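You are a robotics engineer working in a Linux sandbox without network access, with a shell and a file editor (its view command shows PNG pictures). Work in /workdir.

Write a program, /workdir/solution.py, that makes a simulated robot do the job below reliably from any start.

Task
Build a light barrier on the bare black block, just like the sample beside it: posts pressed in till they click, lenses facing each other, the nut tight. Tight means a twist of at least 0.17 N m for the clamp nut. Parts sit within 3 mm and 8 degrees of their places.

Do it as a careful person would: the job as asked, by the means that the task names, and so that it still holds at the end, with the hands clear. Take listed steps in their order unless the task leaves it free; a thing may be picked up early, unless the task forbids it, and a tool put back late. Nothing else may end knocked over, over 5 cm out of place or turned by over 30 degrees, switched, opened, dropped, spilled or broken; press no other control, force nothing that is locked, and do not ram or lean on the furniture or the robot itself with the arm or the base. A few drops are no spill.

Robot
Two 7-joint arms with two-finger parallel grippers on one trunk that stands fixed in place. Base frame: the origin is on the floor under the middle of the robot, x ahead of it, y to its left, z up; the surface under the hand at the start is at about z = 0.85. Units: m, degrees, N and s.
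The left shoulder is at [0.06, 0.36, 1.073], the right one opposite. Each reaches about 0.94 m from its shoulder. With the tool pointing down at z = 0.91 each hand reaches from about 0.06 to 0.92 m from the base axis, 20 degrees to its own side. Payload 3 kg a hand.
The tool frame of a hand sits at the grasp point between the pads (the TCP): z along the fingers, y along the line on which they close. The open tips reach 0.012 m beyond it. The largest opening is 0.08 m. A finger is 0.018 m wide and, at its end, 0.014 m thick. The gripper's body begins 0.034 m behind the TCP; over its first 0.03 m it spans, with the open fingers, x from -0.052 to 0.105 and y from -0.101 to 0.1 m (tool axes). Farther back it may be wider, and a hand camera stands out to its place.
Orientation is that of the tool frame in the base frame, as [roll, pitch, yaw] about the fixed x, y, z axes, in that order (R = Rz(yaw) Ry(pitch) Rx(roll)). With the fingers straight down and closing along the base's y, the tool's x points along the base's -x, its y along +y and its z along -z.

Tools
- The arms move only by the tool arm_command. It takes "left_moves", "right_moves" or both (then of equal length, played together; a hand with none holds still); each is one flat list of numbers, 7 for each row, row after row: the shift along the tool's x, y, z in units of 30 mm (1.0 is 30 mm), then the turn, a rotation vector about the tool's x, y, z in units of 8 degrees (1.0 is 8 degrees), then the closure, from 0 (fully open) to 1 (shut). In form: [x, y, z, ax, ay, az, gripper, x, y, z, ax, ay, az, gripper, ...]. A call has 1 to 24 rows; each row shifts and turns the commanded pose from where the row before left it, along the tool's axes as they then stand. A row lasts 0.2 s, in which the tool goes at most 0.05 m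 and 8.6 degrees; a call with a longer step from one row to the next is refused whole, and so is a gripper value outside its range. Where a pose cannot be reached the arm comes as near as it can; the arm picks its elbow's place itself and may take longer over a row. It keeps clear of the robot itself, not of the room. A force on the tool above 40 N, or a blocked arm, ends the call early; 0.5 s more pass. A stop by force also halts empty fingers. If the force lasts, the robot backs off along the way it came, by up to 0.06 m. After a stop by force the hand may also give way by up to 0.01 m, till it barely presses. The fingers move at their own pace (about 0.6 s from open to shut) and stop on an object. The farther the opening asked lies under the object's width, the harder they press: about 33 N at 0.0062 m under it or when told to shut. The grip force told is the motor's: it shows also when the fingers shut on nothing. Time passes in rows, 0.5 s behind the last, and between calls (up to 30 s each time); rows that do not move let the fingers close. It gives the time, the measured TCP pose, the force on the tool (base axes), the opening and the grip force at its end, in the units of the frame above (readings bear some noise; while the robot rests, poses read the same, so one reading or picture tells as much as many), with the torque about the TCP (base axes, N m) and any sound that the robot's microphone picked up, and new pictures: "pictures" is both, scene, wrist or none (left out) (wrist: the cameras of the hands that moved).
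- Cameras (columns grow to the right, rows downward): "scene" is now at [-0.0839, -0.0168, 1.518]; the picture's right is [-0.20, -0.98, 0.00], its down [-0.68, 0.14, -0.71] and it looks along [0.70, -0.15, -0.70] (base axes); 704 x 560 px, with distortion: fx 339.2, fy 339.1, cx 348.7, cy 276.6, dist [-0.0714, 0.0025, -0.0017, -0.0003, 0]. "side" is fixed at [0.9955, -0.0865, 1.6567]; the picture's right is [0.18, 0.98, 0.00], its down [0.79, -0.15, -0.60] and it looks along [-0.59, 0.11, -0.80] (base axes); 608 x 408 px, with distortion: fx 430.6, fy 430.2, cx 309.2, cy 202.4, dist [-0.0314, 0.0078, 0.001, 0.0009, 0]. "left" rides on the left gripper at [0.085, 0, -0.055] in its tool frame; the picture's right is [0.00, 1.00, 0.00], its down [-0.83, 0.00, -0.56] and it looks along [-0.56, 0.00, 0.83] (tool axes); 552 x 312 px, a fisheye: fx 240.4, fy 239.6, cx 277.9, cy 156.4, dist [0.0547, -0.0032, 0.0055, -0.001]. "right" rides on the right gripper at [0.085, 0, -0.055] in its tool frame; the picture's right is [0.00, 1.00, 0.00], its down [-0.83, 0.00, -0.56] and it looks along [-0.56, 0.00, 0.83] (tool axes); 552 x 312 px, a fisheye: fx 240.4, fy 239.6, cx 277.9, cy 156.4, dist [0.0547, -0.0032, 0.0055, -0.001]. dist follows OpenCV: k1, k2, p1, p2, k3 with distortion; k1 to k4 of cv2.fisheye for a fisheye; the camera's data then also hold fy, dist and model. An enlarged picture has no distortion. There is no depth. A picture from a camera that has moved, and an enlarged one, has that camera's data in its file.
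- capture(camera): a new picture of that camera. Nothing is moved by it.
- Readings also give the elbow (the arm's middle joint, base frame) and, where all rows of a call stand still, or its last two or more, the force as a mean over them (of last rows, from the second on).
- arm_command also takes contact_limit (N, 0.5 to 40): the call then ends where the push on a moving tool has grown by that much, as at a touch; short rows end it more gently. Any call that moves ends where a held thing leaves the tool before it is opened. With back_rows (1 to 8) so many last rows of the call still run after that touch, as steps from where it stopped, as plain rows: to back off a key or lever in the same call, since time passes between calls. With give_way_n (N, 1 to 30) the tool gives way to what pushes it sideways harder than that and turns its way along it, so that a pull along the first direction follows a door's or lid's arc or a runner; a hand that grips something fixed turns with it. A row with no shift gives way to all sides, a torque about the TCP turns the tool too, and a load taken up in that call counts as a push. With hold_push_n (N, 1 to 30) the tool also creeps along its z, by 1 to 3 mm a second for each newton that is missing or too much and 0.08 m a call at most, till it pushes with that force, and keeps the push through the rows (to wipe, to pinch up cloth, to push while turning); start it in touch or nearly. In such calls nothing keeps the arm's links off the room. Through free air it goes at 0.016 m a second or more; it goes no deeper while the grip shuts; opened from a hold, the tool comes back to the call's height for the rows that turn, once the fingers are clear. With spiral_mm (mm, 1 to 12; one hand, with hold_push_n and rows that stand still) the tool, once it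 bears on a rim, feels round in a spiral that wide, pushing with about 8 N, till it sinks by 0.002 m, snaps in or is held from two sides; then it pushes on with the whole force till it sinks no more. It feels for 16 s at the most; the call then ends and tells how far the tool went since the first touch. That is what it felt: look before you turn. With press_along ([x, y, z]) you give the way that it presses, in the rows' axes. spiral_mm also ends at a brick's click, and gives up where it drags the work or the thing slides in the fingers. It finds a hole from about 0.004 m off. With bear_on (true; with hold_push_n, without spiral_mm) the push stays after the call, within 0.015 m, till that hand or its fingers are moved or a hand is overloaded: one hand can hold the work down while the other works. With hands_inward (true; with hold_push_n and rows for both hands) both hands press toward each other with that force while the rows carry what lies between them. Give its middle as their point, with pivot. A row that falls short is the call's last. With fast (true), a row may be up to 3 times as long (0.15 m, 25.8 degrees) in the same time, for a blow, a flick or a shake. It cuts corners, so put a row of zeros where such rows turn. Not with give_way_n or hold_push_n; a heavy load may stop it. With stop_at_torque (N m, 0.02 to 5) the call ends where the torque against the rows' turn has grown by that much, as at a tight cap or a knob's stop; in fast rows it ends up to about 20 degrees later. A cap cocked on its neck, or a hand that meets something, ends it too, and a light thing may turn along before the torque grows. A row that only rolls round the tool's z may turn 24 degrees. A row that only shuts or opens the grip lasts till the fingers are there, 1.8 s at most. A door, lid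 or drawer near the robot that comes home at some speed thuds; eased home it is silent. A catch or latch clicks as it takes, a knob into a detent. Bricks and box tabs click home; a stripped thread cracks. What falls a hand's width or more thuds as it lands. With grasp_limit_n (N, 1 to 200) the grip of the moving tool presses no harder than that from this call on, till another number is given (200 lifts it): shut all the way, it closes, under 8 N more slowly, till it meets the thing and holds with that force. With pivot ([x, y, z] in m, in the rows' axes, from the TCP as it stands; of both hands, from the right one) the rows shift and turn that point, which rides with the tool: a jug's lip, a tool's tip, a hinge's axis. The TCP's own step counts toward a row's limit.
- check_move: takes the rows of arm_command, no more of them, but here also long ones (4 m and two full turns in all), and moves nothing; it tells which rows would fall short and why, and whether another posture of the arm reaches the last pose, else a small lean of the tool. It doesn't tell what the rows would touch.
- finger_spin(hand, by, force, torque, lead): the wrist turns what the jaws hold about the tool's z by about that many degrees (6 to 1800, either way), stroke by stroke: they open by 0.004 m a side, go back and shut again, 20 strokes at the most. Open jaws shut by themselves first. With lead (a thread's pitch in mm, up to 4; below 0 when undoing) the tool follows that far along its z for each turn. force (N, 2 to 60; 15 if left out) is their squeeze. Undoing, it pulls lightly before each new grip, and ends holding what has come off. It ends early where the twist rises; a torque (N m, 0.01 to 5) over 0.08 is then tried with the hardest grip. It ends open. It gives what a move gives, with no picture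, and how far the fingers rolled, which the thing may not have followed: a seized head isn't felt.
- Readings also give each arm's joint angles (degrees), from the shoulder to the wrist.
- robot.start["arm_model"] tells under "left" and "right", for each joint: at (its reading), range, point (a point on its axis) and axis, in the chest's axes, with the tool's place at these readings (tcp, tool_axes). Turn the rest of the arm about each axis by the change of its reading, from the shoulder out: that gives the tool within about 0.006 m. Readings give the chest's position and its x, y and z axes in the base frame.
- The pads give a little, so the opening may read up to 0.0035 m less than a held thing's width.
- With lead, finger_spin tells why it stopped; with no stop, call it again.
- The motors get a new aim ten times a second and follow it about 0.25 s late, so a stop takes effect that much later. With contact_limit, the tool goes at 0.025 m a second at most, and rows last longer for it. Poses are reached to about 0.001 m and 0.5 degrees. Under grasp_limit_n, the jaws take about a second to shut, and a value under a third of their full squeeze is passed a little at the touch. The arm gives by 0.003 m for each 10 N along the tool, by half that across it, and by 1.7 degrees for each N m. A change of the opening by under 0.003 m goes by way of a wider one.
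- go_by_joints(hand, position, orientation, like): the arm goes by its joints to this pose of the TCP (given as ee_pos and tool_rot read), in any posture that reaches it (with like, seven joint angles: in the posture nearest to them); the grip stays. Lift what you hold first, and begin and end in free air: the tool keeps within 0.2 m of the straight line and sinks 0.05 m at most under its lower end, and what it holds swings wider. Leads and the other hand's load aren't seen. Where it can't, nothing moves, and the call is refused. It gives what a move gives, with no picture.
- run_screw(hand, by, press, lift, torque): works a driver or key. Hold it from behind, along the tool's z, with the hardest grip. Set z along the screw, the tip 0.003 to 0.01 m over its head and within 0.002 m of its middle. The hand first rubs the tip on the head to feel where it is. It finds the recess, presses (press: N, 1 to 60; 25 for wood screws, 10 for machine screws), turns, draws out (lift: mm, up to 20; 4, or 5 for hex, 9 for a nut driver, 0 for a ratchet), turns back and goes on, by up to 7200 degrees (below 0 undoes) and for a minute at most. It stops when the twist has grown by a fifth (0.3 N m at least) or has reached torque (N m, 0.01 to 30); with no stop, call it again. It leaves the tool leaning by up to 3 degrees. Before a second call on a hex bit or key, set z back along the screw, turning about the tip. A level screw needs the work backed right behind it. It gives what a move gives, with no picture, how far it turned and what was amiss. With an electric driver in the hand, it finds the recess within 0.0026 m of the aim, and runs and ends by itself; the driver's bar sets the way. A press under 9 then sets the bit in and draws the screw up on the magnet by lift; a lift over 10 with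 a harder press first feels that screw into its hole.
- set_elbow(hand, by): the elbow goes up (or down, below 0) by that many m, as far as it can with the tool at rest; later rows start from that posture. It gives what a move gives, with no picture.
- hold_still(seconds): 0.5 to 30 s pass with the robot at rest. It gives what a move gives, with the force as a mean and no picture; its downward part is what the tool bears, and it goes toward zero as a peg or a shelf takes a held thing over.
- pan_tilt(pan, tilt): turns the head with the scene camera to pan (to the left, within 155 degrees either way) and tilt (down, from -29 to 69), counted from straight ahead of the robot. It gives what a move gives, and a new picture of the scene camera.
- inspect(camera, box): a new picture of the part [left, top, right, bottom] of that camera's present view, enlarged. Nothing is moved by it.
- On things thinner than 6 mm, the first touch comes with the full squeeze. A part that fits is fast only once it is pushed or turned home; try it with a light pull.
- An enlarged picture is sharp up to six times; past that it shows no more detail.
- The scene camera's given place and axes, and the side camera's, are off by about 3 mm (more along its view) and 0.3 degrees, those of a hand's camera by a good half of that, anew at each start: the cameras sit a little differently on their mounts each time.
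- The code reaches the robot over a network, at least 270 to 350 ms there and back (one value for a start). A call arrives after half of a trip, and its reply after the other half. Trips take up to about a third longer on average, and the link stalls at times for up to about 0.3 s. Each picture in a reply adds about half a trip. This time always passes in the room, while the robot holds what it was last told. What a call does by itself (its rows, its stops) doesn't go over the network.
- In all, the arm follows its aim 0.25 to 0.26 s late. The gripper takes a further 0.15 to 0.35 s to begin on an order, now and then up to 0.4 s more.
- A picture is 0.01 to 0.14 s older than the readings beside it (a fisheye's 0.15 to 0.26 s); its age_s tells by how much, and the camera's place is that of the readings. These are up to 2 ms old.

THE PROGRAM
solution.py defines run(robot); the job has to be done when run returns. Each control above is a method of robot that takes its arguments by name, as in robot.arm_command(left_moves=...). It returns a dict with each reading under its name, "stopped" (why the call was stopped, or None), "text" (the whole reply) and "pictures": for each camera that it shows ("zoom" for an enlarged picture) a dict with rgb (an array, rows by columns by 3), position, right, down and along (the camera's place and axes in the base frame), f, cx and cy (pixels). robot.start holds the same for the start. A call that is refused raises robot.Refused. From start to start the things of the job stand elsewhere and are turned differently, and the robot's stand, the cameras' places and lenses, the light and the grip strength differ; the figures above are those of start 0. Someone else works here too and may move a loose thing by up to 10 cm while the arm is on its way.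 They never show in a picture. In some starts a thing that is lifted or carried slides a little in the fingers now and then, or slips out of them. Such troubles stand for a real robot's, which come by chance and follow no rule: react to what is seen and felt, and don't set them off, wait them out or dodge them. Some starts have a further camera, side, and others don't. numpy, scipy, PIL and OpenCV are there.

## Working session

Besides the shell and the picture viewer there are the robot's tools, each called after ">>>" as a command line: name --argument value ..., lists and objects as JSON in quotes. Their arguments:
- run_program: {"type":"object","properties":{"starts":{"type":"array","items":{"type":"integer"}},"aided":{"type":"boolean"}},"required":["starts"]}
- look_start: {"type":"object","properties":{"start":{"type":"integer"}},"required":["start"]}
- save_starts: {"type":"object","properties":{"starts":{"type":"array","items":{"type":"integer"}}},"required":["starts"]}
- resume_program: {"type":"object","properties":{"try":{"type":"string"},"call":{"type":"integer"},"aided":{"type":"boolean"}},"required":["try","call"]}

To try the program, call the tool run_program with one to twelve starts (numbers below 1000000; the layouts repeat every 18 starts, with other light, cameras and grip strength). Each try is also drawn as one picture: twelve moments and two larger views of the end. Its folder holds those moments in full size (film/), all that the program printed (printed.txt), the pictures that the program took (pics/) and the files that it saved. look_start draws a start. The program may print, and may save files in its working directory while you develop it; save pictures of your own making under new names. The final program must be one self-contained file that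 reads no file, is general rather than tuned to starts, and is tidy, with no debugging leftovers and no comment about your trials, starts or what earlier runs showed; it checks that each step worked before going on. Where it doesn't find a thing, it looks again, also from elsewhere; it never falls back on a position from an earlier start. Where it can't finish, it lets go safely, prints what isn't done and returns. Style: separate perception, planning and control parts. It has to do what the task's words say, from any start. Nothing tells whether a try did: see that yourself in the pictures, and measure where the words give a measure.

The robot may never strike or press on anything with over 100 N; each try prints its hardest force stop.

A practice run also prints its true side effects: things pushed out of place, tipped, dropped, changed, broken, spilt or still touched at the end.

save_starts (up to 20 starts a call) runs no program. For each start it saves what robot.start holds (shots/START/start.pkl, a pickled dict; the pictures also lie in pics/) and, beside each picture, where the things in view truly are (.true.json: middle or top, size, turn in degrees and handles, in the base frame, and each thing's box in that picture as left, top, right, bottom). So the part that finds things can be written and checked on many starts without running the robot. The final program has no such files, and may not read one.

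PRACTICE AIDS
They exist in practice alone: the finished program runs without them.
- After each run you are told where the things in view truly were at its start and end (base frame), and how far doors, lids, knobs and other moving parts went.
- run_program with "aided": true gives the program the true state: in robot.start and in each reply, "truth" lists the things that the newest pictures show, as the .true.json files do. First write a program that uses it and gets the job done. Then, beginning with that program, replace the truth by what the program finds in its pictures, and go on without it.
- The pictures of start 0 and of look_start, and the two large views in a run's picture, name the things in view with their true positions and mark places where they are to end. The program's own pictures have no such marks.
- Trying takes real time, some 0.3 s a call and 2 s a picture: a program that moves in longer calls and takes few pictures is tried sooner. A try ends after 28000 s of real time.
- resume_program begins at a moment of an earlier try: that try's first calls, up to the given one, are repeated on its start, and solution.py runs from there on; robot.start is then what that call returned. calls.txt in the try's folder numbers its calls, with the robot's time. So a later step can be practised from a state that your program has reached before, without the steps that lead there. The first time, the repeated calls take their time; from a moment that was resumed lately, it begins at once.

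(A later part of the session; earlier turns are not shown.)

```bash
cd /workdir && cat src/c_plan.py
```

```text
# ======================================================================================
# Planning
# ======================================================================================

SHOULDERS = {'left': np.array([60, 360, 1073.0]), 'right': np.array([60, -360, 1073.0])}
MIRROR = {'left': 1, 'right': -1}
FINGERS_DOWN = frame(pitch=180)
CAMERA_MOUNT = frame(85, 0, -55, yaw=90, roll=-34.235)
WIND_LIMIT = 147            # how far the last joint may turn from the middle of its range
STRETCH_LIMIT = 710         # how far the wrist may be from the shoulder
TILT_LIMIT = 72             # how far the fingers may point away from straight down
OPEN = 80.0
FINGER_ROOM = 12            # how much wider than a part the fingers open
NOWHERE = np.zeros((0, 3))


# ---- The arms and the hands ----------------------------------------------------------------

def tool_pose(x, y, z, heading, lean=0.0):
    """Fingers down and leaning towards `heading`, which is also the way the hand's camera looks."""
    return frame(x, y, z, heading, -lean) @ FINGERS_DOWN


def parking_pose(side):
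    return tool_pose(360, 430 * MIRROR[side], TABLE + 300, 0)


def ready_pose(side):
    return tool_pose(630, 150 * MIRROR[side], TABLE + 230, 0)


def easy_posture(side, tool):
    """Rough joint angles for a pose with the fingers down, with the elbow straight up."""
    return [-MIRROR[side] * bearing(side, tool[:3, 3]), 10, 0, 100, 0, 70, wind_of(side, tool) - 45]


def backed_off(tool, distance):
    """The pose from which the pads come down to this one without moving sideways."""
    up = np.array([0, 0, 1]) - tool[2, 1] * tool[:3, 1]
    return frame(*distance * up / norm(up)) @ tool


def heading_of(tool):
    return np.degrees(np.arctan2(-tool[0, 1], tool[1, 1]))


def bearing(side, point):
    return np.degrees(np.arctan2(*(point[:2] - SHOULDERS[side][:2])[::-1]))


def wind_of(side, tool):
    """About how far the last joint stands from the middle of its range."""
    return wrap(MIRROR[side] * (heading_of(tool) - bearing(side, tool[:3, 3])) + 45)


def heading_at(side, point, wind):
    return bearing(side, point) + MIRROR[side] * (wind - 45)


def wrist_of(side, tool):
    """How far the wrist is from the shoulder, and how far the last joint is from the middle of its range."""
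    axis = tool[:3, 2]
    reach = tool[:3, 3] - 207 * axis - SHOULDERS[side]
    outward = reach - (reach @ axis) * axis
    outward /= norm(outward)
    roll = np.degrees(np.arctan2(-outward @ tool[:3, 1], -outward @ tool[:3, 0]))
    return norm(reach - 88 * outward), max(abs(wrap(MIRROR[side] * roll + 45)), abs(wind_of(side, tool)))


def strain(side, tool):
    """How awkward a pose is for an arm: 0 where it is easy, infinite where it is out of reach."""
    stretch, wind = wrist_of(side, tool)
    tilt = 180 - tilt_of(tool)
    if not 235 < stretch < STRETCH_LIMIT or wind > WIND_LIMIT or tilt > TILT_LIMIT:
        return np.inf
    return max(stretch - 680, 270 - stretch, 0) / 25 + max(wind - 125, 0) / 20 + tilt / 45 + max(tilt - 45, 0) / 8


def hand_boxes(opening, stroke=0):
    """The room that a hand takes up, as (low, high) corners in the tool's frame: fingers, then body.

    The fingers may open further by `stroke`.
    """
    shut, wide = opening / 2, (opening + stroke) / 2
    fingers = [((-9, shut, -10), (9, wide + 14, 12)), ((-11, shut, -34), (11, wide + 26, -10))]
    fingers += [((x0, -y1, z0), (x1, -y0, z1)) for (x0, y0, z0), (x1, y1, z1) in fingers]
    body = [((-22, -103, -60), (22, 103, -36)), ((-30, -103, -105), (30, 103, -60)), ((-53, -21, -105), (0, 21, -38)),
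            ((65, -16, -80), (106, 16, -34)), ((0, -7, -105), (80, 7, -60)), ((-65, -65, -200), (65, 65, -105))]
    return np.array(fingers + body, float)


def headroom(pose, boxes):
    """How high above the table the lowest corner of these boxes is."""
    return pose[2, 3] + np.minimum(boxes[:, 0] * pose[2, :3], boxes[:, 1] * pose[2, :3]).sum(1).min() - TABLE


def clears_table(tool, boxes):
    return headroom(tool, boxes[:4]) >= 0.9 and headroom(tool, boxes[4:]) >= 3.5


def gaps(points, pose, boxes):
    """The least distance, up to 30, from the points to each of the boxes given in the frame `pose`."""
    points = points[points[:, 2] > TABLE + headroom(pose, boxes) - 30]
    local = (points - pose[:3, 3]) @ pose[:3, :3]
    local = local[((local > boxes[:, 0].min(0) - 30) & (local < boxes[:, 1].max(0) + 30)).all(1)][:, None]
    outside = np.maximum(np.maximum(boxes[:, 0] - local, local - boxes[:, 1]), 0)
    return np.sqrt(np.einsum('pbk,pbk->pb', outside, outside).min(0, initial=900.0))


def awkwardness(side, tool, width, obstacles, margin):
    """How awkward it is to come down to this pose round a part; infinite if it cannot be done.

    The fingers would like to keep `margin` away from the obstacles.
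    """
    boxes = hand_boxes(width, FINGER_ROOM)
    if not clears_table(tool, boxes):
        return np.inf
    tips, body = headroom(tool, boxes[:4]), headroom(tool, boxes[4:])
    cost = max(strain(side, tool), strain(side, raised(tool, max(TABLE + 125 - tool[2, 3], 0))))
    for height in (0, 15, 30, 50) if tool[2, 2] > -0.999 else (0,):
        if cost == np.inf:
            break
        room = gaps(obstacles, backed_off(tool, height), boxes)
        if room[:4].min() < 1.2 or room[4:].min() < 3.5:
            return np.inf
        if height == 0:
            cost += (max(3 - tips, 0) / 4 + max(10 - min(body, *room[4:]), 0) / 3
                     + max(margin - room[:4].min(), 0) ** 2 / 5)
    return cost


# ---- The things on the table ---------------------------------------------------------------

def surface(box, spacing=5.0):
    """Points on the faces of a box."""
    points = grid(*(np.linspace(low, high, int((high - low) / spacing) + 2) for low, high in zip(*box)))
    return points[(np.isclose(points, box[0]) | np.isclose(points, box[1])).any(1)]


BLOCK_POINTS = np.concatenate([surface(BLOCK, 7), *map(surface, BLOCK_FITTINGS)])
HOLDER_POINTS = np.concatenate([surface(HOLDER), *map(surface, HOLDER_FITTINGS)])
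PART_POINTS = {part: surface(part.box) for part in (*COLOURED_PARTS, POST)}


@dataclass
class World:
    """What is known of the things on the table."""
    block: np.ndarray = None
    sample: np.ndarray = None
    holder: np.ndarray = None
    design: list = field(default_factory=lambda: [*CLAMP, *zip(HEADS, HEAD_SEATS)])    # the sample's parts and seats
    mounted: list = field(default_factory=list)                 # those of them that are on the block
    loose: dict = field(default_factory=dict)                   # part: its pose; a post only if out of the holder
    stocked: list = field(default_factory=lambda: list(HOLDER_SEATS))
    clutter: np.ndarray = field(default_factory=NOWHERE.copy)   # points on other things
    bare_table: np.ndarray = field(default_factory=NOWHERE.copy)
    mishaps: list = field(default_factory=list)                 # poses of the tool at which a grasp failed

    def placed(self, but=None):
        """Every part that is not in a hand, with its pose, but for the one at the pose `but`."""
        parts = list(self.loose.items())
        for base, seats in ((self.block, self.mounted), (self.sample, self.design),
                            (self.holder, [(POST, seat) for seat in self.stocked])):
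            parts += [(part, base @ seat) for part, seat in seats if base is not None]
        return [(part, pose) for part, pose in parts if but is None or apart(pose, but) > 2]

    def bases(self):
        """The pose, the body, the fittings and the points of the block, the sample and the holder."""
        shapes = [(BLOCK, BLOCK_FITTINGS, BLOCK_POINTS)] * 2 + [(HOLDER, HOLDER_FITTINGS, HOLDER_POINTS)]
        return [(pose, *shape) for pose, shape in zip((self.block, self.sample, self.holder), shapes)
                if pose is not None]

    def obstacles(self, but=None):
        return np.concatenate([self.clutter, *(carry(pose, points) for pose, *_, points in self.bases()),
                               *(carry(pose, PART_POINTS[part]) for part, pose in self.placed(but))])

    def opaque_parts(self, but=None):
        return [carry(pose, part.hull) for part, pose in self.placed(but) if part is not POST]

    def rivals(self, part):
        """The corners of the other parts that have about the colour of this loose one."""
        return [carry(pose, other.hull) for other, pose in self.placed(self.loose.get(part))
                if other is part or {other, part} == {AMPLIFIER, NUT}]

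    def take(self, part, pose):
        """Notes that the part at this pose is now in a hand."""
        if self.loose.pop(part, None) is None:
            self.stocked = [seat for seat in self.stocked if apart(self.holder @ seat, pose) > 10]

    def shift_rough_places(self, shift):
        """Corrects what has only been seen from afar."""
        self.sample, self.holder = frame(*shift) @ self.sample, frame(*shift) @ self.holder
        self.loose = {part: frame(*shift) @ pose for part, pose in self.loose.items()}
        self.clutter, self.bare_table = self.clutter + shift, self.bare_table + shift


# ---- Routes and views ----------------------------------------------------------------------

def between(side, start, end, step=40.0, turn=8.0):
    """Poses on the straight way from `start` to `end`, turning the way that the wrist allows."""
    winds = wind_of(side, start), wind_of(side, end)
    leans = [Rotation.from_matrix((frame(yaw=-heading_of(pose)) @ pose)[:3, :3]) for pose in (start, end)]
    change = (leans[1] * leans[0].inv()).as_rotvec()
    swing = MIRROR[side] * (winds[1] - winds[0]) + bearing(side, end[:3, 3]) - bearing(side, start[:3, 3])
    if apart(start, end) < 60 and twist(start, end) < 20:
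        swing = wrap(swing)
    count = int(max(apart(start, end) / step, (abs(swing) + np.degrees(norm(change))) / turn)) + 1
    poses = []
    for share in np.arange(1, count + 1) / count:
        pose = frame(*(start[:3, 3] + share * (end[:3, 3] - start[:3, 3])), heading_of(start) + share * swing)
        pose[:3, :3] = pose[:3, :3] @ (Rotation.from_rotvec(share * change) * leans[0]).as_matrix()
        poses.append(pose)
    return poses


def through(side, corners, step, turn):
    """Poses on the way through the corners. Each corner comes twice, so that the arm does not cut it."""
    poses = [corners[0]]
    for corner in corners[1:]:
        if apart(poses[-1], corner) > 0.5 or twist(poses[-1], corner) > 0.5:
            poses += between(side, poses[-1], corner, step, turn) + [corner]
    return poses


def plan_route(side, start, goal, obstacles, opening, load=None):
    """Waypoints up, across and down, as low as is clear of things.

    `load` is the part in the hand and its pose in the tool's frame.
    """
    boxes = hand_boxes(opening)

    def clear(tool):
        shapes = [(tool, boxes)] + ([(tool @ load[1], load[0].box[None])] if load else [])
        return all(headroom(*shape) > 20 and gaps(obstacles, *shape).min() > 11 for shape in shapes)

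    def overstretch(corners):
        return max(wrist_of(side, pose)[0] for pose in through(side, corners, 20, 8)) - STRETCH_LIMIT - 3

    inward = SHOULDERS[side][:2] - (start[:2, 3] + goal[:2, 3]) / 2
    for height in min(start[2, 3], goal[2, 3]) + np.arange(0, 260, 8):
        first, last = (raised(pose, max(height - pose[2, 3], 0)) for pose in (start, goal))
        if clear(first) and clear(last):
            bends = [frame(*bend * inward / norm(inward)) for bend in (0, 30, 60, 100, 150)]
            ways = [[first, bend @ first, bend @ last, last] for bend in bends]
            corners = next((way for way in ways if overstretch(way) < 0), ways[-1])
            if all(map(clear, through(side, corners, 12, 7))):
                return [start, *corners, goal]
    raise Trouble(f'there is no clear way for the {side} hand')


def plan_look(side, point, heading, height, obstacles):
    """A pose, turned as nearly to `heading` as may be, from which a hand sees the point."""
    boxes = hand_boxes(OPEN)
    toward = SHOULDERS[side][:2] - point[:2]
    others = obstacles[norm(obstacles - point, axis=1) > 30] - point
    options = itertools.product(range(-180, 180, 15), (0, 25, 50, 75, 100, 130, -30, -60))
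    views = []
    for turn, back in sorted(options, key=lambda option: abs(option[0]) + abs(option[1])):
        tool = tool_pose(*(point[:2] + back * toward / norm(toward)), point[2] + height, heading + turn)
        while gaps(obstacles, tool, boxes).min() < 12:
            tool = raised(tool, 8)
        camera = tool @ CAMERA_MOUNT
        right, down, ahead = carry(inv(camera), point)
        sight = (camera[:3, 3] - point) / norm(camera[:3, 3] - point)
        depth = others @ sight
        blocked = (depth > 0) & (norm(others - depth[:, None] * sight, axis=1) < 12)
        if (abs(right) < 0.5 * ahead and -0.3 < down / ahead < 0.33
                and max(strain(side, tool), strain(side, raised(tool, 30))) < np.inf):
            views.append((blocked.sum(), tool))
            if not blocked.any():
                break
    if not views:
        raise NoView(f'the {side} hand cannot get a view')
    return min(views, key=lambda view: view[0])[1]


def fresh_heading(side, tool, point, pictures):
    """A heading, not far for the wrist, from which to see a point otherwise than in these pictures."""
    used = [np.degrees(np.arctan2(*(point - picture.eye)[1::-1])) for picture in pictures]

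    def merit(wind):
        novelty = min([abs(wrap(heading_at(side, point, wind) - heading)) for heading in used] + [110])
        return novelty - abs(wind - wind_of(side, tool)) / 10 - abs(wind) / 8

    return heading_at(side, point, max(range(-130, 131, 10), key=merit))


def quarters(area):
    """Four overlapping pieces of an area."""
    halves = [((low, low + 0.6 * (high - low)), (high - 0.6 * (high - low), high)) for low, high in area]
    return list(itertools.product(*halves))


# ---- Grasps and transfers ------------------------------------------------------------------

LEANS = (0, 8, -8, 15, -15, 22, -22, 29, -29, 35, -35, 43, -43)
DEPTHS = (8, 6, 4.5, 3, 1, -2)      # how far the fingertips reach below a part's core
SHIFTS = (0, 4, -4, 8, -8, 15, -15, 22, -22)
SKEWS = (0, 20, -20, 35, -35)
TIPPINGS = [tool_pose(0, 0, 0, 0, lean) for lean in (22, 29, 35, 47, -43, -49, -55, -61, -68)]


@dataclass(frozen=True, eq=False)
class Grasp:
    in_part: np.ndarray     # the tool's pose in the part's frame
    lean: float
    width: float
    cost: float
    square: bool            # the pads lie flat on the part's body, so that it can be placed exactly
    skew: bool              # they meet its edges, which only serves to fetch it out of a corner


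@functools.lru_cache(None)
def grasps_of(part, face):
    """The ways to hold a part that lies on this face, the plainest first."""
    is_round = part is NUT and face in (0, 5)
    grasps = []
    for turn, skew in itertools.product(range(0, 360, 30 if is_round else 90), SKEWS[:1 if is_round else None]):
        laid = frame(yaw=turn) @ FACES[face] @ frame(*-np.array(part.core))
        body, hull = carry(laid, part.corners), carry(laid, part.hull)
        length, width, _ = np.ptp(hull, axis=0)
        cos, sin = np.cos(np.radians(skew)), abs(np.sin(np.radians(skew)))
        across = min(width * cos + length * sin, (width + 18 * sin) / cos)
        square = not skew and width < np.ptp(body[:, 1]) + 0.5
        flank = body[body[:, 1] > body[:, 1].max() - 1, 2].max()    # how high its side reaches above the core
        room = max(np.ptp(body[:, 0]) / 2 - 4.5, 4) if square else 0 if skew else 4
        depths = [depth for depth in DEPTHS if depth + flank >= 4.5 and hull[:, 2].min() < -depth - 1]
        for shift, depth, lean in itertools.product([at for at in SHIFTS if abs(at) <= room], depths, LEANS):
            height = 12 * np.cos(np.radians(lean)) + 9 * abs(np.sin(np.radians(lean))) - depth
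            tool = tool_pose(shift, hull[:, 1].max() - width / 2, height, skew, lean)
            cost = (across / 15 + 12 / (depth + flank) + abs(shift) / 6 + (abs(lean) + 5 * bool(lean)) / 12
                    + 4 * (not square) + abs(skew) / 10)
            if carry(inv(tool), hull)[:, 2].min() > -33 and across + 6 < OPEN:
                grasps.append(Grasp(inv(laid) @ tool, lean, across, cost, square, bool(skew)))
    return sorted(grasps, key=lambda grasp: grasp.cost)


def seating_grasps(part, face):
    """Those ways to hold a part on this face in which it could be stood upright."""
    grasps = [grasp for lying_on in {0, face} for grasp in grasps_of(part, lying_on)
              if grasp.square and tilt_of(grasp.in_part) > 180 - TILT_LIMIT
              and tilt_of(FACES[face] @ grasp.in_part) > 180 - TILT_LIMIT]
    return sorted(grasps, key=lambda grasp: grasp.cost)


@dataclass
class Transfer:
    side: str
    grasp: Grasp
    source: np.ndarray
    target: np.ndarray
    cost: float
    final: bool = False     # the target is the part's seat


def cheapest(transfers):
    return min(filter(None, transfers), key=lambda transfer: transfer.cost, default=None)


def varied(holds, count=10):
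    """The cheapest holds that differ in the hand or in the way it points, the plainest grasp first."""
    kept = []
    for hold in sorted(holds, key=lambda hold: hold[2]):
        if len(kept) < count and all(hold[0] != side or twist(hold[1].in_part, grasp.in_part) > 10
                                     for side, grasp, *_ in kept):
            kept.append(hold)
    return sorted(kept, key=lambda hold: hold[1].cost)


def alike(part, pose):
    """The poses that put a part in the same place."""
    turns = {NUT: range(0, 360, 45), POST: (0, 180)}.get(part, (0,))
    return [pose @ frame(yaw=turn) for turn in turns]


def sits_in(part, pose, seat, play):
    """Whether a part stands in its seat, or at most `play` above it."""
    x, y, z = (pose - seat)[:3, 3]
    askew = tilt_of(pose) if part is NUT else twist(pose, nearest(pose, alike(part, seat)))
    return np.hypot(x, y) < 2.5 and -2 < z < play and askew < 4 + play


def free_spots(world, obstacles, near, count):
    """Bare places on the table, some way apart and well away from tall things, the nearest first."""
    room = np.where(obstacles[:, 2] > TABLE + 70, 100, 42)
    chosen = []
    for spot in world.bare_table[np.argsort(norm(world.bare_table - near, axis=1))]:
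        if (len(chosen) < count and all(norm(spot - other) > 35 for other in chosen)
                and np.all(norm(obstacles[:, :2] - spot[:2], axis=1) > room)):
            chosen.append(spot)
    return chosen


def toppled(part, turn):
    """The turn in which a part comes to rest if it is let go in this one, or None if that is unsure."""
    pitches = np.arange(-120, 121)
    x, _, z = carry(turn, part.hull - part.centre).T
    slopes = np.diff((np.outer(np.sin(np.radians(pitches)), x) - np.outer(np.cos(np.radians(pitches)), z)).max(1))
    rests = []
    for start in (114, 126):
        way = 1 if slopes[start] < 0 else -1
        rests.append(pitches[start] + way * np.argmax(way * slopes[start::way] > 0))
    return frame(pitch=max(rests)) @ turn if np.ptp(rests) < 3 else None


@functools.lru_cache(None)
def tumbles(part, face, grasp):
    """Lists (turn, drop, cost): ways to let a part go so far tipped that it comes to rest nearer to upright."""
    ways, boxes = [], hand_boxes(0)
    for tool in () if grasp.skew else TIPPINGS:
        turn = tool @ inv(grasp.in_part)
        turn[:3, 3] = 0
        tool = part.laid(turn) @ grasp.in_part
        drop = max(4.5 - headroom(tool, boxes[4:]), 1.5 - headroom(tool, boxes[:4]), 0)
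        landing = toppled(part, turn) if drop < 13 else None
        if landing is not None and (tilt_of(landing) < 5 or tilt_of(landing) < tilt_of(FACES[face]) - 60):
            ways.append((turn, drop, 4 + twist(turn, landing) / 15 + drop / 4 + tilt_of(landing) / 9))
    return ways


class Move:
    """Works out how to take a part from where it lies towards its seat."""

    def __init__(self, part, source, seat, world, side_costs):
        self.part, self.source, self.seat, self.world, self.side_costs = part, source, seat, world, side_costs
        self.face = face_of(source)
        self.obstacles = world.obstacles(but=source)

    def holds(self, pose, grasps, margin):
        """Yields (side, grasp, cost) for each way to have the fingers round the part at `pose`."""
        for grasp, (side, side_cost) in itertools.product(grasps, self.side_costs.items()):
            tool = pose @ grasp.in_part
            cost = side_cost + grasp.cost + awkwardness(side, tool, grasp.width, self.obstacles, margin)
            if cost < np.inf:
                failures = sum(apart(tool, other) < 15 and twist(tool, other) < 25 for other in self.world.mishaps)
                yield side, grasp, cost + 4 * failures ** 2

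    def best_transfer(self, source, holds, targets, margin):
        """The easiest way to take the part from `source` to one of `targets` with one of the holds, or None."""
        best = Transfer(None, None, source, None, np.inf)
        for side, grasp, cost in holds:
            if grasp.cost >= best.cost:
                break
            for target in targets if cost < best.cost else ():
                place = target @ grasp.in_part
                total = (cost + awkwardness(side, place, grasp.width, self.obstacles, margin)
                         + abs(wind_of(side, place) - wind_of(side, source @ grasp.in_part)) / 400)
                if total < best.cost:
                    best = Transfer(side, grasp, source, target, total)
        return best if best.side else None

    def direct(self):
        """A transfer straight to the seat, or None."""
        picks = self.holds(self.source, seating_grasps(self.part, self.face), 6)
        transfer = self.best_transfer(self.source, picks, alike(self.part, self.seat), 2.4)
        return transfer and replace(transfer, final=True)

    def detour(self):
        """A transfer to a bare place from where the way is easier, or None. Its cost covers all the way."""
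        picks = list(self.holds(self.source, grasps_of(self.part, self.face), 6))
        spots = free_spots(self.world, self.obstacles, (self.source[:3, 3] + self.seat[:3, 3]) / 2, 16)
        return cheapest([self.relay(varied(picks), spots), self.tumble(picks, spots) if self.face else None])

    def ways_on(self):
        """The holds by which the part could go on if it lay free, with the cost of all but taking it."""
        lying = self.part.laid(FACES[self.face])

        def usable(grasps):
            return [grasp for grasp in grasps if clears_table(lying @ grasp.in_part, hand_boxes(grasp.width))]

        ways = [hold for seat in alike(self.part, self.seat)[:2]
                for hold in varied(self.holds(seat, usable(seating_grasps(self.part, self.face)), 2.4))]
        ways += varied([(side, grasp, side_cost + grasp.cost + extra + 3) for side, side_cost in self.side_costs.items()
                        for grasp in usable(grasps_of(self.part, self.face) if self.face else ())
                        for _, _, extra in tumbles(self.part, self.face, grasp)], 4)
        return sorted(ways, key=lambda way: way[2])

    def relay(self, picks, spots):
        """Lays the part down on the same face, where it is easiest to go on with."""
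        ways, best = self.ways_on(), None
        for spot, yaw in itertools.product(spots, range(0, 360, 30)):
            first = self.best_transfer(self.source, picks, [self.part.laid(FACES[self.face], spot, yaw)], 6)
            for side, grasp, cost in ways if first else ():
                if best and first.cost + cost + 0.3 > best.cost:
                    break
                cost += first.cost + awkwardness(side, first.target @ grasp.in_part, grasp.width, self.obstacles, 6)
                if cost + 0.3 < (best.cost if best else np.inf):
                    best = replace(first, cost=cost)
        return best

    def tumble(self, picks, spots):
        """Tips the part on to a face that is nearer to upright."""
        ways = [(side, grasp, cost + extra, turn, drop) for side, grasp, cost in picks
                for turn, drop, extra in tumbles(self.part, self.face, grasp)]
        return cheapest(
            self.best_transfer(self.source, [(side, grasp, cost)], [
                raised(self.part.laid(turn, spot, yaw), drop) for spot in spots for yaw in range(0, 360, 30)], 12)
            for side, grasp, cost, turn, drop in varied(ways, 6))


def plan_step(part, sources, seat, world, side_costs):
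    """The next transfer that brings a part from one of the sources towards its seat."""
    moves = [Move(part, source, seat, world, side_costs) for source in sources]
    best = cheapest(move.direct() for move in moves)
    if best is None or best.cost > 11 and part is not POST:
        detour = cheapest(move.detour() for move in moves)
        best = detour if best is None or detour and detour.cost + 2 < best.cost else best
    if best is None:
        raise Trouble(f'there is no way to take hold of the {part.name}')
    return best


def plan_put_down(side, tool, load, width, world):
    """A pose on the bare table at which to be rid of the part in a hand, or None."""
    part, held = load
    obstacles = world.obstacles()
    spots = free_spots(world, obstacles, tool[:3, 3], 12)
    for drop, face in itertools.product((0, 6, 12, 24), FACES):
        targets = [raised(part.laid(face, spot, yaw), drop) for spot in spots for yaw in range(0, 360, 30)]
        costs = [awkwardness(side, target @ inv(held), width, obstacles, 12) + apart(target, tool) / 100
                 + abs(wind_of(side, target @ inv(held)) - wind_of(side, tool)) / 200 for target in targets]
        if min(costs, default=np.inf) < np.inf:
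            return targets[int(np.argmin(costs))]
    return None


def plan_nut_grip(stroke, world, side_costs):
    """The side and the pose with which to begin a clockwise stroke on the nut."""
    nut = world.block @ NUT_SEAT
    obstacles, place = world.obstacles(but=nut), carry(nut, (0, 0, NUT_GRIP))
    options = []
    for side, wind in itertools.product(side_costs, range(-140, 141, 10)):
        start = tool_pose(*place, heading_at(side, place, wind))
        costs = [awkwardness(side, start @ frame(yaw=angle), NUT_WIDTH - 2, obstacles, 6)
                 for angle in np.linspace(0, stroke, stroke // 10 + 1)]
        options.append((max(costs) + side_costs[side], side, start))
    cost, side, start = min(options, key=lambda option: option[0])
    if cost == np.inf:
        raise Trouble('there is no room to turn the nut')
    return side, start
```

```bash
cd /workdir && cat src/d_control.py
```

```text
# ======================================================================================
# Control
# ======================================================================================

class Hand:
    """One arm with its gripper and its camera."""

    def __init__(self, robot, side):
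        self.robot, self.side = robot, side
        self.camera = Camera(robot, side)
        self.snapped = False        # whether a snap has been heard
        self.read(robot.start)
        self.aim = self.pose        # the commanded pose, from which the rows count
        self.opening = OPEN         # the commanded opening
        self.load = None            # the part in the fingers and its pose in the tool's frame
        self.lost = None            # a part that has slipped out and the pose from which it fell
        self.camera.shift = (self.pose @ CAMERA_MOUNT - Camera.given_pose(self.camera.full_view))[:3, 3]

    def read(self, reply):
        self.pose = frame(*1000 * np.array(reply[f'{self.side}_ee_pos']), *reply[f'{self.side}_tool_rot'][::-1])
        self.width = 1000 * reply[f'{self.side}_grip_width']
        self.cramped = abs(reply[f'{self.side}_joint angles'][2]) > 75
        self.stop = reply.get('stopped') or ''
        self.snapped |= any(sound in str(reply.get('heard')) for sound in ('snap', 'click'))

    def rows(self, poses):
        """The argument of a call that takes the tool through these poses."""
        rows = []
        for before, pose in zip([self.aim, *poses], poses):
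            step = inv(before) @ pose
            turn = Rotation.from_matrix(step[:3, :3]).as_rotvec(degrees=True)
            rows += [*step[:3, 3] / 30, *turn / 8, 1 - self.opening / OPEN]
        return {f'{self.side}_moves': [round(float(value), 5) for value in rows]}

    def can_reach(self, corners):
        """Whether the arm can go through these poses, as the robot judges it."""
        poses = [self.aim]
        for corner in corners:
            poses += between(self.side, poses[-1], corner, 120, 35)
        return 'fall short' not in self.robot.check_move(**self.rows(poses[1:25]))['text']

    def follow(self, poses, **options):
        """Plays a row for each pose. Returns whether they all ran without a stop."""
        for first in range(0, len(poses), 24):
            start, stretch = self.pose, poses[first:first + 24]
            reply = self.robot.arm_command(**self.rows(stretch), **options)
            self.read(reply)
            halted = self.stop or apart(stretch[-1], self.pose) > 8 or twist(stretch[-1], self.pose) > 4
            self.aim = self.pose if halted or 'hold_push_n' in options else stretch[-1]
            fell_here = 'left the tool' in self.stop
            if self.load and (fell_here or self.width < 4):
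                part, held = self.load
                self.load, self.lost = None, (part, (self.pose if fell_here else start) @ held)
                raise Trouble(f'the {part.name} slipped out of the fingers')
            if halted:
                return False
        return True

    def travel(self, goal, obstacles):
        """Goes to a pose over and clear of the obstacles."""
        if apart(self.aim, goal) < 1 and twist(self.aim, goal) < 1:
            return
        corners = plan_route(self.side, self.aim, goal, obstacles, max(self.width, self.opening), self.load)
        if not self.follow(through(self.side, corners, 25 if self.load else 40, 8)[1:-1]):
            raise Trouble(f'the {self.side} hand did not get to where it should')

    def unfold(self):
        """Goes by the joints, high over the table, into the posture from which the work begins."""
        goal = ready_pose(self.side)
        self.read(self.robot.go_by_joints(
            hand=self.side, position=(goal[:3, 3] / 1000).tolist(), like=list(map(float, easy_posture(self.side, goal))),
            orientation=Rotation.from_matrix(goal[:3, :3]).as_euler('xyz', degrees=True).tolist()))
        self.aim = self.pose if self.stop else goal

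    def feel_to(self, goal):
        """Goes straight to a pose, feeling its way. Returns whether it got there without a touch."""
        return self.follow(between(self.side, self.aim, goal, 5), contact_limit=8)

    def settle(self, goal, tolerance):
        """Works off the error that friction leaves in the joints."""
        for _ in range(5):
            miss = goal[:3, 3] - self.pose[:3, 3]
            askew = twist(goal, self.pose) > 0.6
            if norm(miss * [1, 1, 0.5]) < tolerance and not askew:
                return
            aim = frame(*miss) @ self.aim
            if askew:
                aim[:3, :3] = goal[:3, :3] @ self.pose[:3, :3].T @ aim[:3, :3]
            self.follow(between(self.side, self.aim, aim, 5))

    def shut(self, force=200):
        self.opening = 0
        self.follow([self.aim], grasp_limit_n=force)

    def release(self, room=FINGER_ROOM):
        self.opening, self.load = min(self.width + room, OPEN), None
        self.follow([self.aim])

    def withdraw(self):
        """Draws the open fingers off a part."""
        self.follow(between(self.side, self.aim, backed_off(self.aim, 35), 15))

    def press(self, force, spiral=None):
        """Presses straight down, on request feeling round for a hole."""
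        options = {'spiral_mm': spiral} if spiral else {}
        self.follow([self.aim] * 5, hold_push_n=force, press_along=[float(-up) for up in self.aim[2, :3]], **options)

    def roll(self, angle, step, **options):
        """Turns clockwise about the fingers."""
        angles = np.linspace(0, angle, int(np.ceil(abs(angle) / step)) + 1)[1:]
        self.follow([self.aim @ frame(yaw=angle) for angle in angles], **options)

    def twist_against(self, torque, angle, step):
        """Turns clockwise by up to `angle`. Returns whether it met the torque."""
        self.roll(angle, step, stop_at_torque=torque)
        return 'torque' in self.stop

    def look(self, point, radius):
        return self.camera.close_up(carry(inv(self.pose @ CAMERA_MOUNT), point), radius)

    def bodies(self):
        """The corners of what hides things from the hand's camera: the fingers and their load."""
        bodies = [carry(self.pose, corners_of(box)) for box in hand_boxes(self.width)[:4]]
        if self.load and self.load[0] is not POST:
            bodies.append(carry(self.pose @ self.load[1], corners_of(self.load[0].box)))
        return bodies
```

```bash
cd /workdir && sed -n 1,300p src/e_job.py
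```

```text
# ======================================================================================
# The job
# ======================================================================================

ATTEMPTS = 10
TORQUES = 3 * [0.28] + 2 * [0.25] + 5 * [0.22]    # N m: well above what is asked, and less if the pads slip


class Scout:
    """Moves the cameras about, and keeps the world up to date with what they see."""

    def __init__(self, robot, hands):
        self.robot, self.hands = robot, hands
        self.world = World()
        self.scene = Camera(robot, 'scene')
        self.fixed_cameras = [self.scene] + [Camera(robot, name) for name in robot.start['pictures'] if name == 'side']
        self.calibrated = []
        self.busy = None

    def park(self):
        for hand in self.hands.values():
            if apart(hand.aim, parking_pose(hand.side)) > 10:
                hand.travel(parking_pose(hand.side), self.world.obstacles())
        self.busy = None

    def call(self, side):
        """Returns a hand, with its arm in an easy posture and the other arm out of the way."""
        hand = self.hands[side]
        if side != self.busy or hand.cramped:
            self.park()
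            hand.unfold()
            self.busy = side
        return hand

    def side_costs(self):
        """What it costs to use each hand: changing hands takes time."""
        return {side: int(side != self.busy) for side in self.calibrated or self.hands}

    def hand_for(self, point):
        costs = self.side_costs()
        return self.call(min(costs, key=lambda side: costs[side] + max(norm(point - SHOULDERS[side]) - 700, 0) / 30))

    def look(self, hand, point, radius, but=None):
        """A picture from where the hand is. The part at the pose `but` does not count as being in the way."""
        picture = hand.look(point, radius)
        picture.hidden = picture.cover(hand.bodies() + self.world.opaque_parts(but), 3)
        return picture

    def view(self, hand, point, heading, height, radius, but=None):
        """A picture of a point from above, looking as nearly along `heading` as the arm can."""
        obstacles = self.world.obstacles()
        hand.travel(plan_look(hand.side, point, heading, height, obstacles), obstacles)
        return self.look(hand, point, radius, but)

    def fresh_view(self, point, earlier, height, radius, but=None):
        """A picture of a point from another side than the `earlier` ones."""
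        hand = self.hand_for(point)
        return self.view(hand, point, fresh_heading(hand.side, hand.aim, point, earlier[-3:]), height, radius, but)

    def sight(self, picture, part, near, reach, ruled_out=NOWHERE):
        world = self.world
        return find_part(picture, part, near, reach, (world.block, world.sample), world.rivals(part), ruled_out)

    # ---- The whole table ----

    def clear_view(self):
        self.park()
        self.scene.full_view = self.robot.pan_tilt(pan=0, tilt=49)['pictures']['scene']

    def overviews(self):
        """Pictures of the table, each from a new place or of a new piece of it."""
        self.clear_view()
        for camera in self.fixed_cameras:
            for area in [WORK_AREA] + quarters(WORK_AREA):
                yield camera.overview(area)
        pictures = []
        for area in 3 * quarters(WORK_AREA if self.world.block is None else around(self.world.block[:3, 3], 260)):
            pictures.append(self.fresh_view(np.append(np.mean(area, 1), TABLE), pictures[len(pictures) % 4::4], 220, 220))
            yield pictures[-1]

    def survey(self, parts, ruled_out=NOWHERE):
        """Looks over the table till the block, the sample, the holder and these parts are all found."""
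        world = self.world
        ruled_out = np.concatenate([ruled_out, world.clutter[world.clutter[:, 2] > TABLE + 120]])
        for picture in self.overviews():
            self.find_bases(picture)
            for part in parts if world.block is not None else ():
                if part not in world.loose:
                    sighting = self.sight(picture, part, world.block[:3, 3], KIT_REACH, ruled_out)
                    world.loose.update({part: sighting.pose} if sighting else {})
            if len(world.bases()) == 3 and all(part in world.loose for part in parts):
                return
        raise Trouble('some of the kit is nowhere to be seen')

    def find_bases(self, picture):
        world = self.world

        def found(pose, score):
            return pose if score > 0.5 else None

        if world.sample is None:
            world.sample = found(*search_sample(picture, WORK_AREA))
        if world.sample is not None and world.block is None:
            world.block = found(*search_block(picture, WORK_AREA, world.mounted, [world.sample]))
        if world.block is not None and world.holder is None:
            world.holder = found(*search_holder(picture, WORK_AREA, [world.sample, world.block]))

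    def take_stock(self):
        """Finds the kit and the bare table, and calibrates the hands' cameras on the block."""
        world = self.world
        world.block = world.sample = world.holder = None
        world.loose.clear()
        self.clear_view()
        overview = self.scene.overview(WORK_AREA)
        world.clutter = find_controller(overview)
        self.survey(COLOURED_PARTS)
        known = world.opaque_parts() + [carry(pose, corners_of(body)) for pose, body, *_ in world.bases()]
        world.clutter = np.concatenate([world.clutter, find_cables(overview, known)])
        world.bare_table = find_bare_table(overview, [carry(pose, part.hull) for part, pose in world.loose.items()])
        from_afar = fit_block([overview], world.block).pose
        self.calibrated = [side for side in ('right', 'left') if self.calibrate(self.call(side))]
        if not self.calibrated:
            raise Trouble('the block does not show clearly')
        if apart(from_afar, world.block) < 25:
            world.shift_rough_places((world.block - from_afar)[:3, 3])
            self.scene.shift += (world.block - from_afar)[:3, 3]

    # ---- The block, the sample and the holder ----

    def block_views(self, hand, reach):
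        """Yields (picture, fit) for views from several sides in which the block shows clearly."""
        world = self.world
        for wind, height in ((-85, 95), (5, 75), (95, 115), (45, 100), (-45, 120), (-125, 85)):
            middle = carry(world.block, (0, 0, 35))
            try:
                picture = self.view(hand, middle, heading_at(hand.side, middle, wind), height + reach - 40, reach + 50)
            except NoView:
                continue
            fit = locate_block(picture, around(middle, reach), world.mounted, [world.sample])
            if fit.share > 0.4 and fit.matched > 35:
                world.block = fit.pose
                yield picture, fit

    def calibrate(self, hand):
        """Finds how the hand's camera sits, from three views of the block. Returns whether that worked."""
        views = list(itertools.islice(self.block_views(hand, 40), 3))
        if len(views) < 3:
            return False
        pictures = [picture for picture, _ in views]
        mount = fit_camera_mount(pictures, [fit.pose for _, fit in views])
        if mount.share < 0.4:
            return False
        hand.camera.correction = hand.camera.correction @ mount.pose
        for picture in pictures:
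            picture.camera = picture.camera @ mount.pose
        self.world.block = fit_block(pictures, self.world.block).pose
        return True

    def examine_block(self, hand):
        """Measures the block from where the hand is, or searches for it if it is not where it was."""
        world = self.world
        middle = carry(world.block, (0, 0, 35))
        sight = (hand.pose @ CAMERA_MOUNT)[:3, 3] - middle
        if sight[2] < 0.45 * norm(sight):   # too flat a view to go by
            return
        fit = fit_block([self.look(hand, middle, 80)], world.block, (3, 2, 1.2, 0.7))
        if fit.share < 0.35:
            if next(self.block_views(hand, 120), None) is None:
                raise Trouble('the block is not where it was')
        elif fit.matched >= 25:
            world.block = fit.pose

    def examine_sample(self):
        """Reads from the sample what is to be built."""
        world = self.world
        middle = carry(world.sample, (0, 0, 70))
        for turn in (90, 40, 140, 0, 180):
            picture = self.view(self.hand_for(middle), middle, yaw_of(world.sample) + turn, 90, 100)
            picture.hidden[:] = 0
            reading = read_sample(picture, search_sample(picture, around(middle, 30))[0])
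            if reading:
                world.sample, world.design = reading
                return
        raise Trouble('the sample does not show clearly')

    def examine_holder(self):
        world = self.world
        pictures = []
        for attempt in range(6):
            middle = carry(world.holder, (0, 0, 10))
            pictures.append(self.fresh_view(middle, pictures, 110, 80))
            rough, score = search_holder(pictures[-1], around(middle, 30))
            fit = fit_holder(pictures[-1], nearest(world.holder, (rough, rough @ frame(yaw=180))))
            if score > 0.45 and fit.share > 0.35:
                world.holder = fit.pose
                return
            if attempt % 2:
                self.seek_holder()
        raise Trouble('the post holder does not show clearly')

    def seek_holder(self):
        world = self.world
        for picture in self.overviews():
            pose, score = search_holder(picture, around(world.holder[:3, 3], 150), [world.sample, world.block])
            if score > 0.5:
                world.holder = nearest(world.holder, (pose, pose @ frame(yaw=180)))
                return

    # ---- The loose parts ----

    def sources_of(self, part):
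        """The exact poses at which such a part can be had."""
        world = self.world
        if part is not POST:
            return [self.examine_part(part)]
        if POST in world.loose:
            return [self.examine_post()]
        self.examine_holder()
        return [world.holder @ seat for seat in world.stocked]

    def examine_part(self, part):
        """The exact pose of a coloured part. If it is not where it should be, it is searched for."""
        world = self.world
        ruled_out = NOWHERE
        for _ in range(4):
            if part not in world.loose:
                self.survey([part], ruled_out)
            if self.measure_part(part):
                return world.loose[part]
            ruled_out = np.vstack([ruled_out, part.middle(world.loose.pop(part))])
        raise Trouble(f'the {part.name} does not show clearly')

    def measure_part(self, part):
        """Looks at a coloured part from several sides. Returns whether it has become clear how it lies."""
        world = self.world
        pictures, sightings, misses = [], [], 0
        while len(pictures) < 8 and misses < 2:
            middle = part.middle(world.loose[part])
            height, radius = (75, 60) if sightings else (115, 100)
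            pictures.append(self.fresh_view(middle, pictures, height, radius, world.loose[part]))
            sighting = self.sight(pictures[-1], part, middle, radius)
            misses = 0 if sighting else misses + 1
            if sighting:
                sightings = sightings[-2:] + [sighting]
                fit = locate_part(sightings, part) if len(sightings) > 1 else None
                agreed = fit is not None and fit.share > 0.8 - 0.045 * len(pictures)
                pose = orient_part([seen.picture for seen in sightings], part, fit.pose) if agreed else None
                world.loose[part] = pose if pose is not None else fit.pose if agreed else sighting.pose
                self.note_neighbours(pictures[-1], part, middle)
                if pose is not None:
                    return True
        return False

    def note_neighbours(self, picture, part, near):
        """Brings the poses of the other coloured parts in a picture up to date."""
        world = self.world
        picture = copy.copy(picture)
        picture.hidden = np.zeros_like(picture.hidden)
        for other in [other for other in world.loose if other not in (part, POST)]:
            sighting = self.sight(picture, other, near, 130)
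            fit = sighting and fit_part([picture], other, sighting.pose)
            if fit and fit.share > 0.7:
                world.loose[other] = fit.pose

    def examine_post(self):
        """Finds a post that is out of the holder, first where it should be and then round about."""
        world = self.world
        guess = np.append(POST.middle(world.loose[POST])[:2], TABLE + 20)
        for near in [guess, guess, *ring(*guess, 130, 5)]:
            try:
                pose, score = self.seek_post(near, 115, 100, 110)
                if score > 0.7 * POST_SHOWS:
                    pose, score = self.seek_post(POST.middle(pose), 85, 60, 20)
            except NoView:
                continue
            if score > POST_SHOWS:
                world.loose[POST] = POST.settled(pose)
                return world.loose[POST]
        raise Trouble('a post is nowhere to be seen')

    def seek_post(self, near, height, radius, reach):
        """The best pose for a post in three views of a place, and how clearly it shows."""
        world = self.world
        solids = [carry(pose, corners_of(box)) for pose, _, fittings, _ in world.bases() for box in fittings]
        solids += [carry(pose, part.hull) for part, pose in world.placed(but=world.loose[POST])]
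        solids.append(carry(world.sample, corners_of(BLOCK)))
        edges = np.concatenate([carry(pose, edges_of(body)) for pose, body, *_ in world.bases()])
        pictures = []
        for _ in range(3):
            picture = self.fresh_view(near, pictures, height, radius)
            scale = picture.scale(near)
            picture.hidden |= picture.cover(solids, 3 + scale) | picture.trace(edges, 6 + 2.5 * scale)
            pictures.append(picture)
        return locate_post(pictures, near, reach)

    def recheck(self, hand, part, source):
        """The pose of a part that the hand is about to take, if it has not been moved."""
        world = self.world
```

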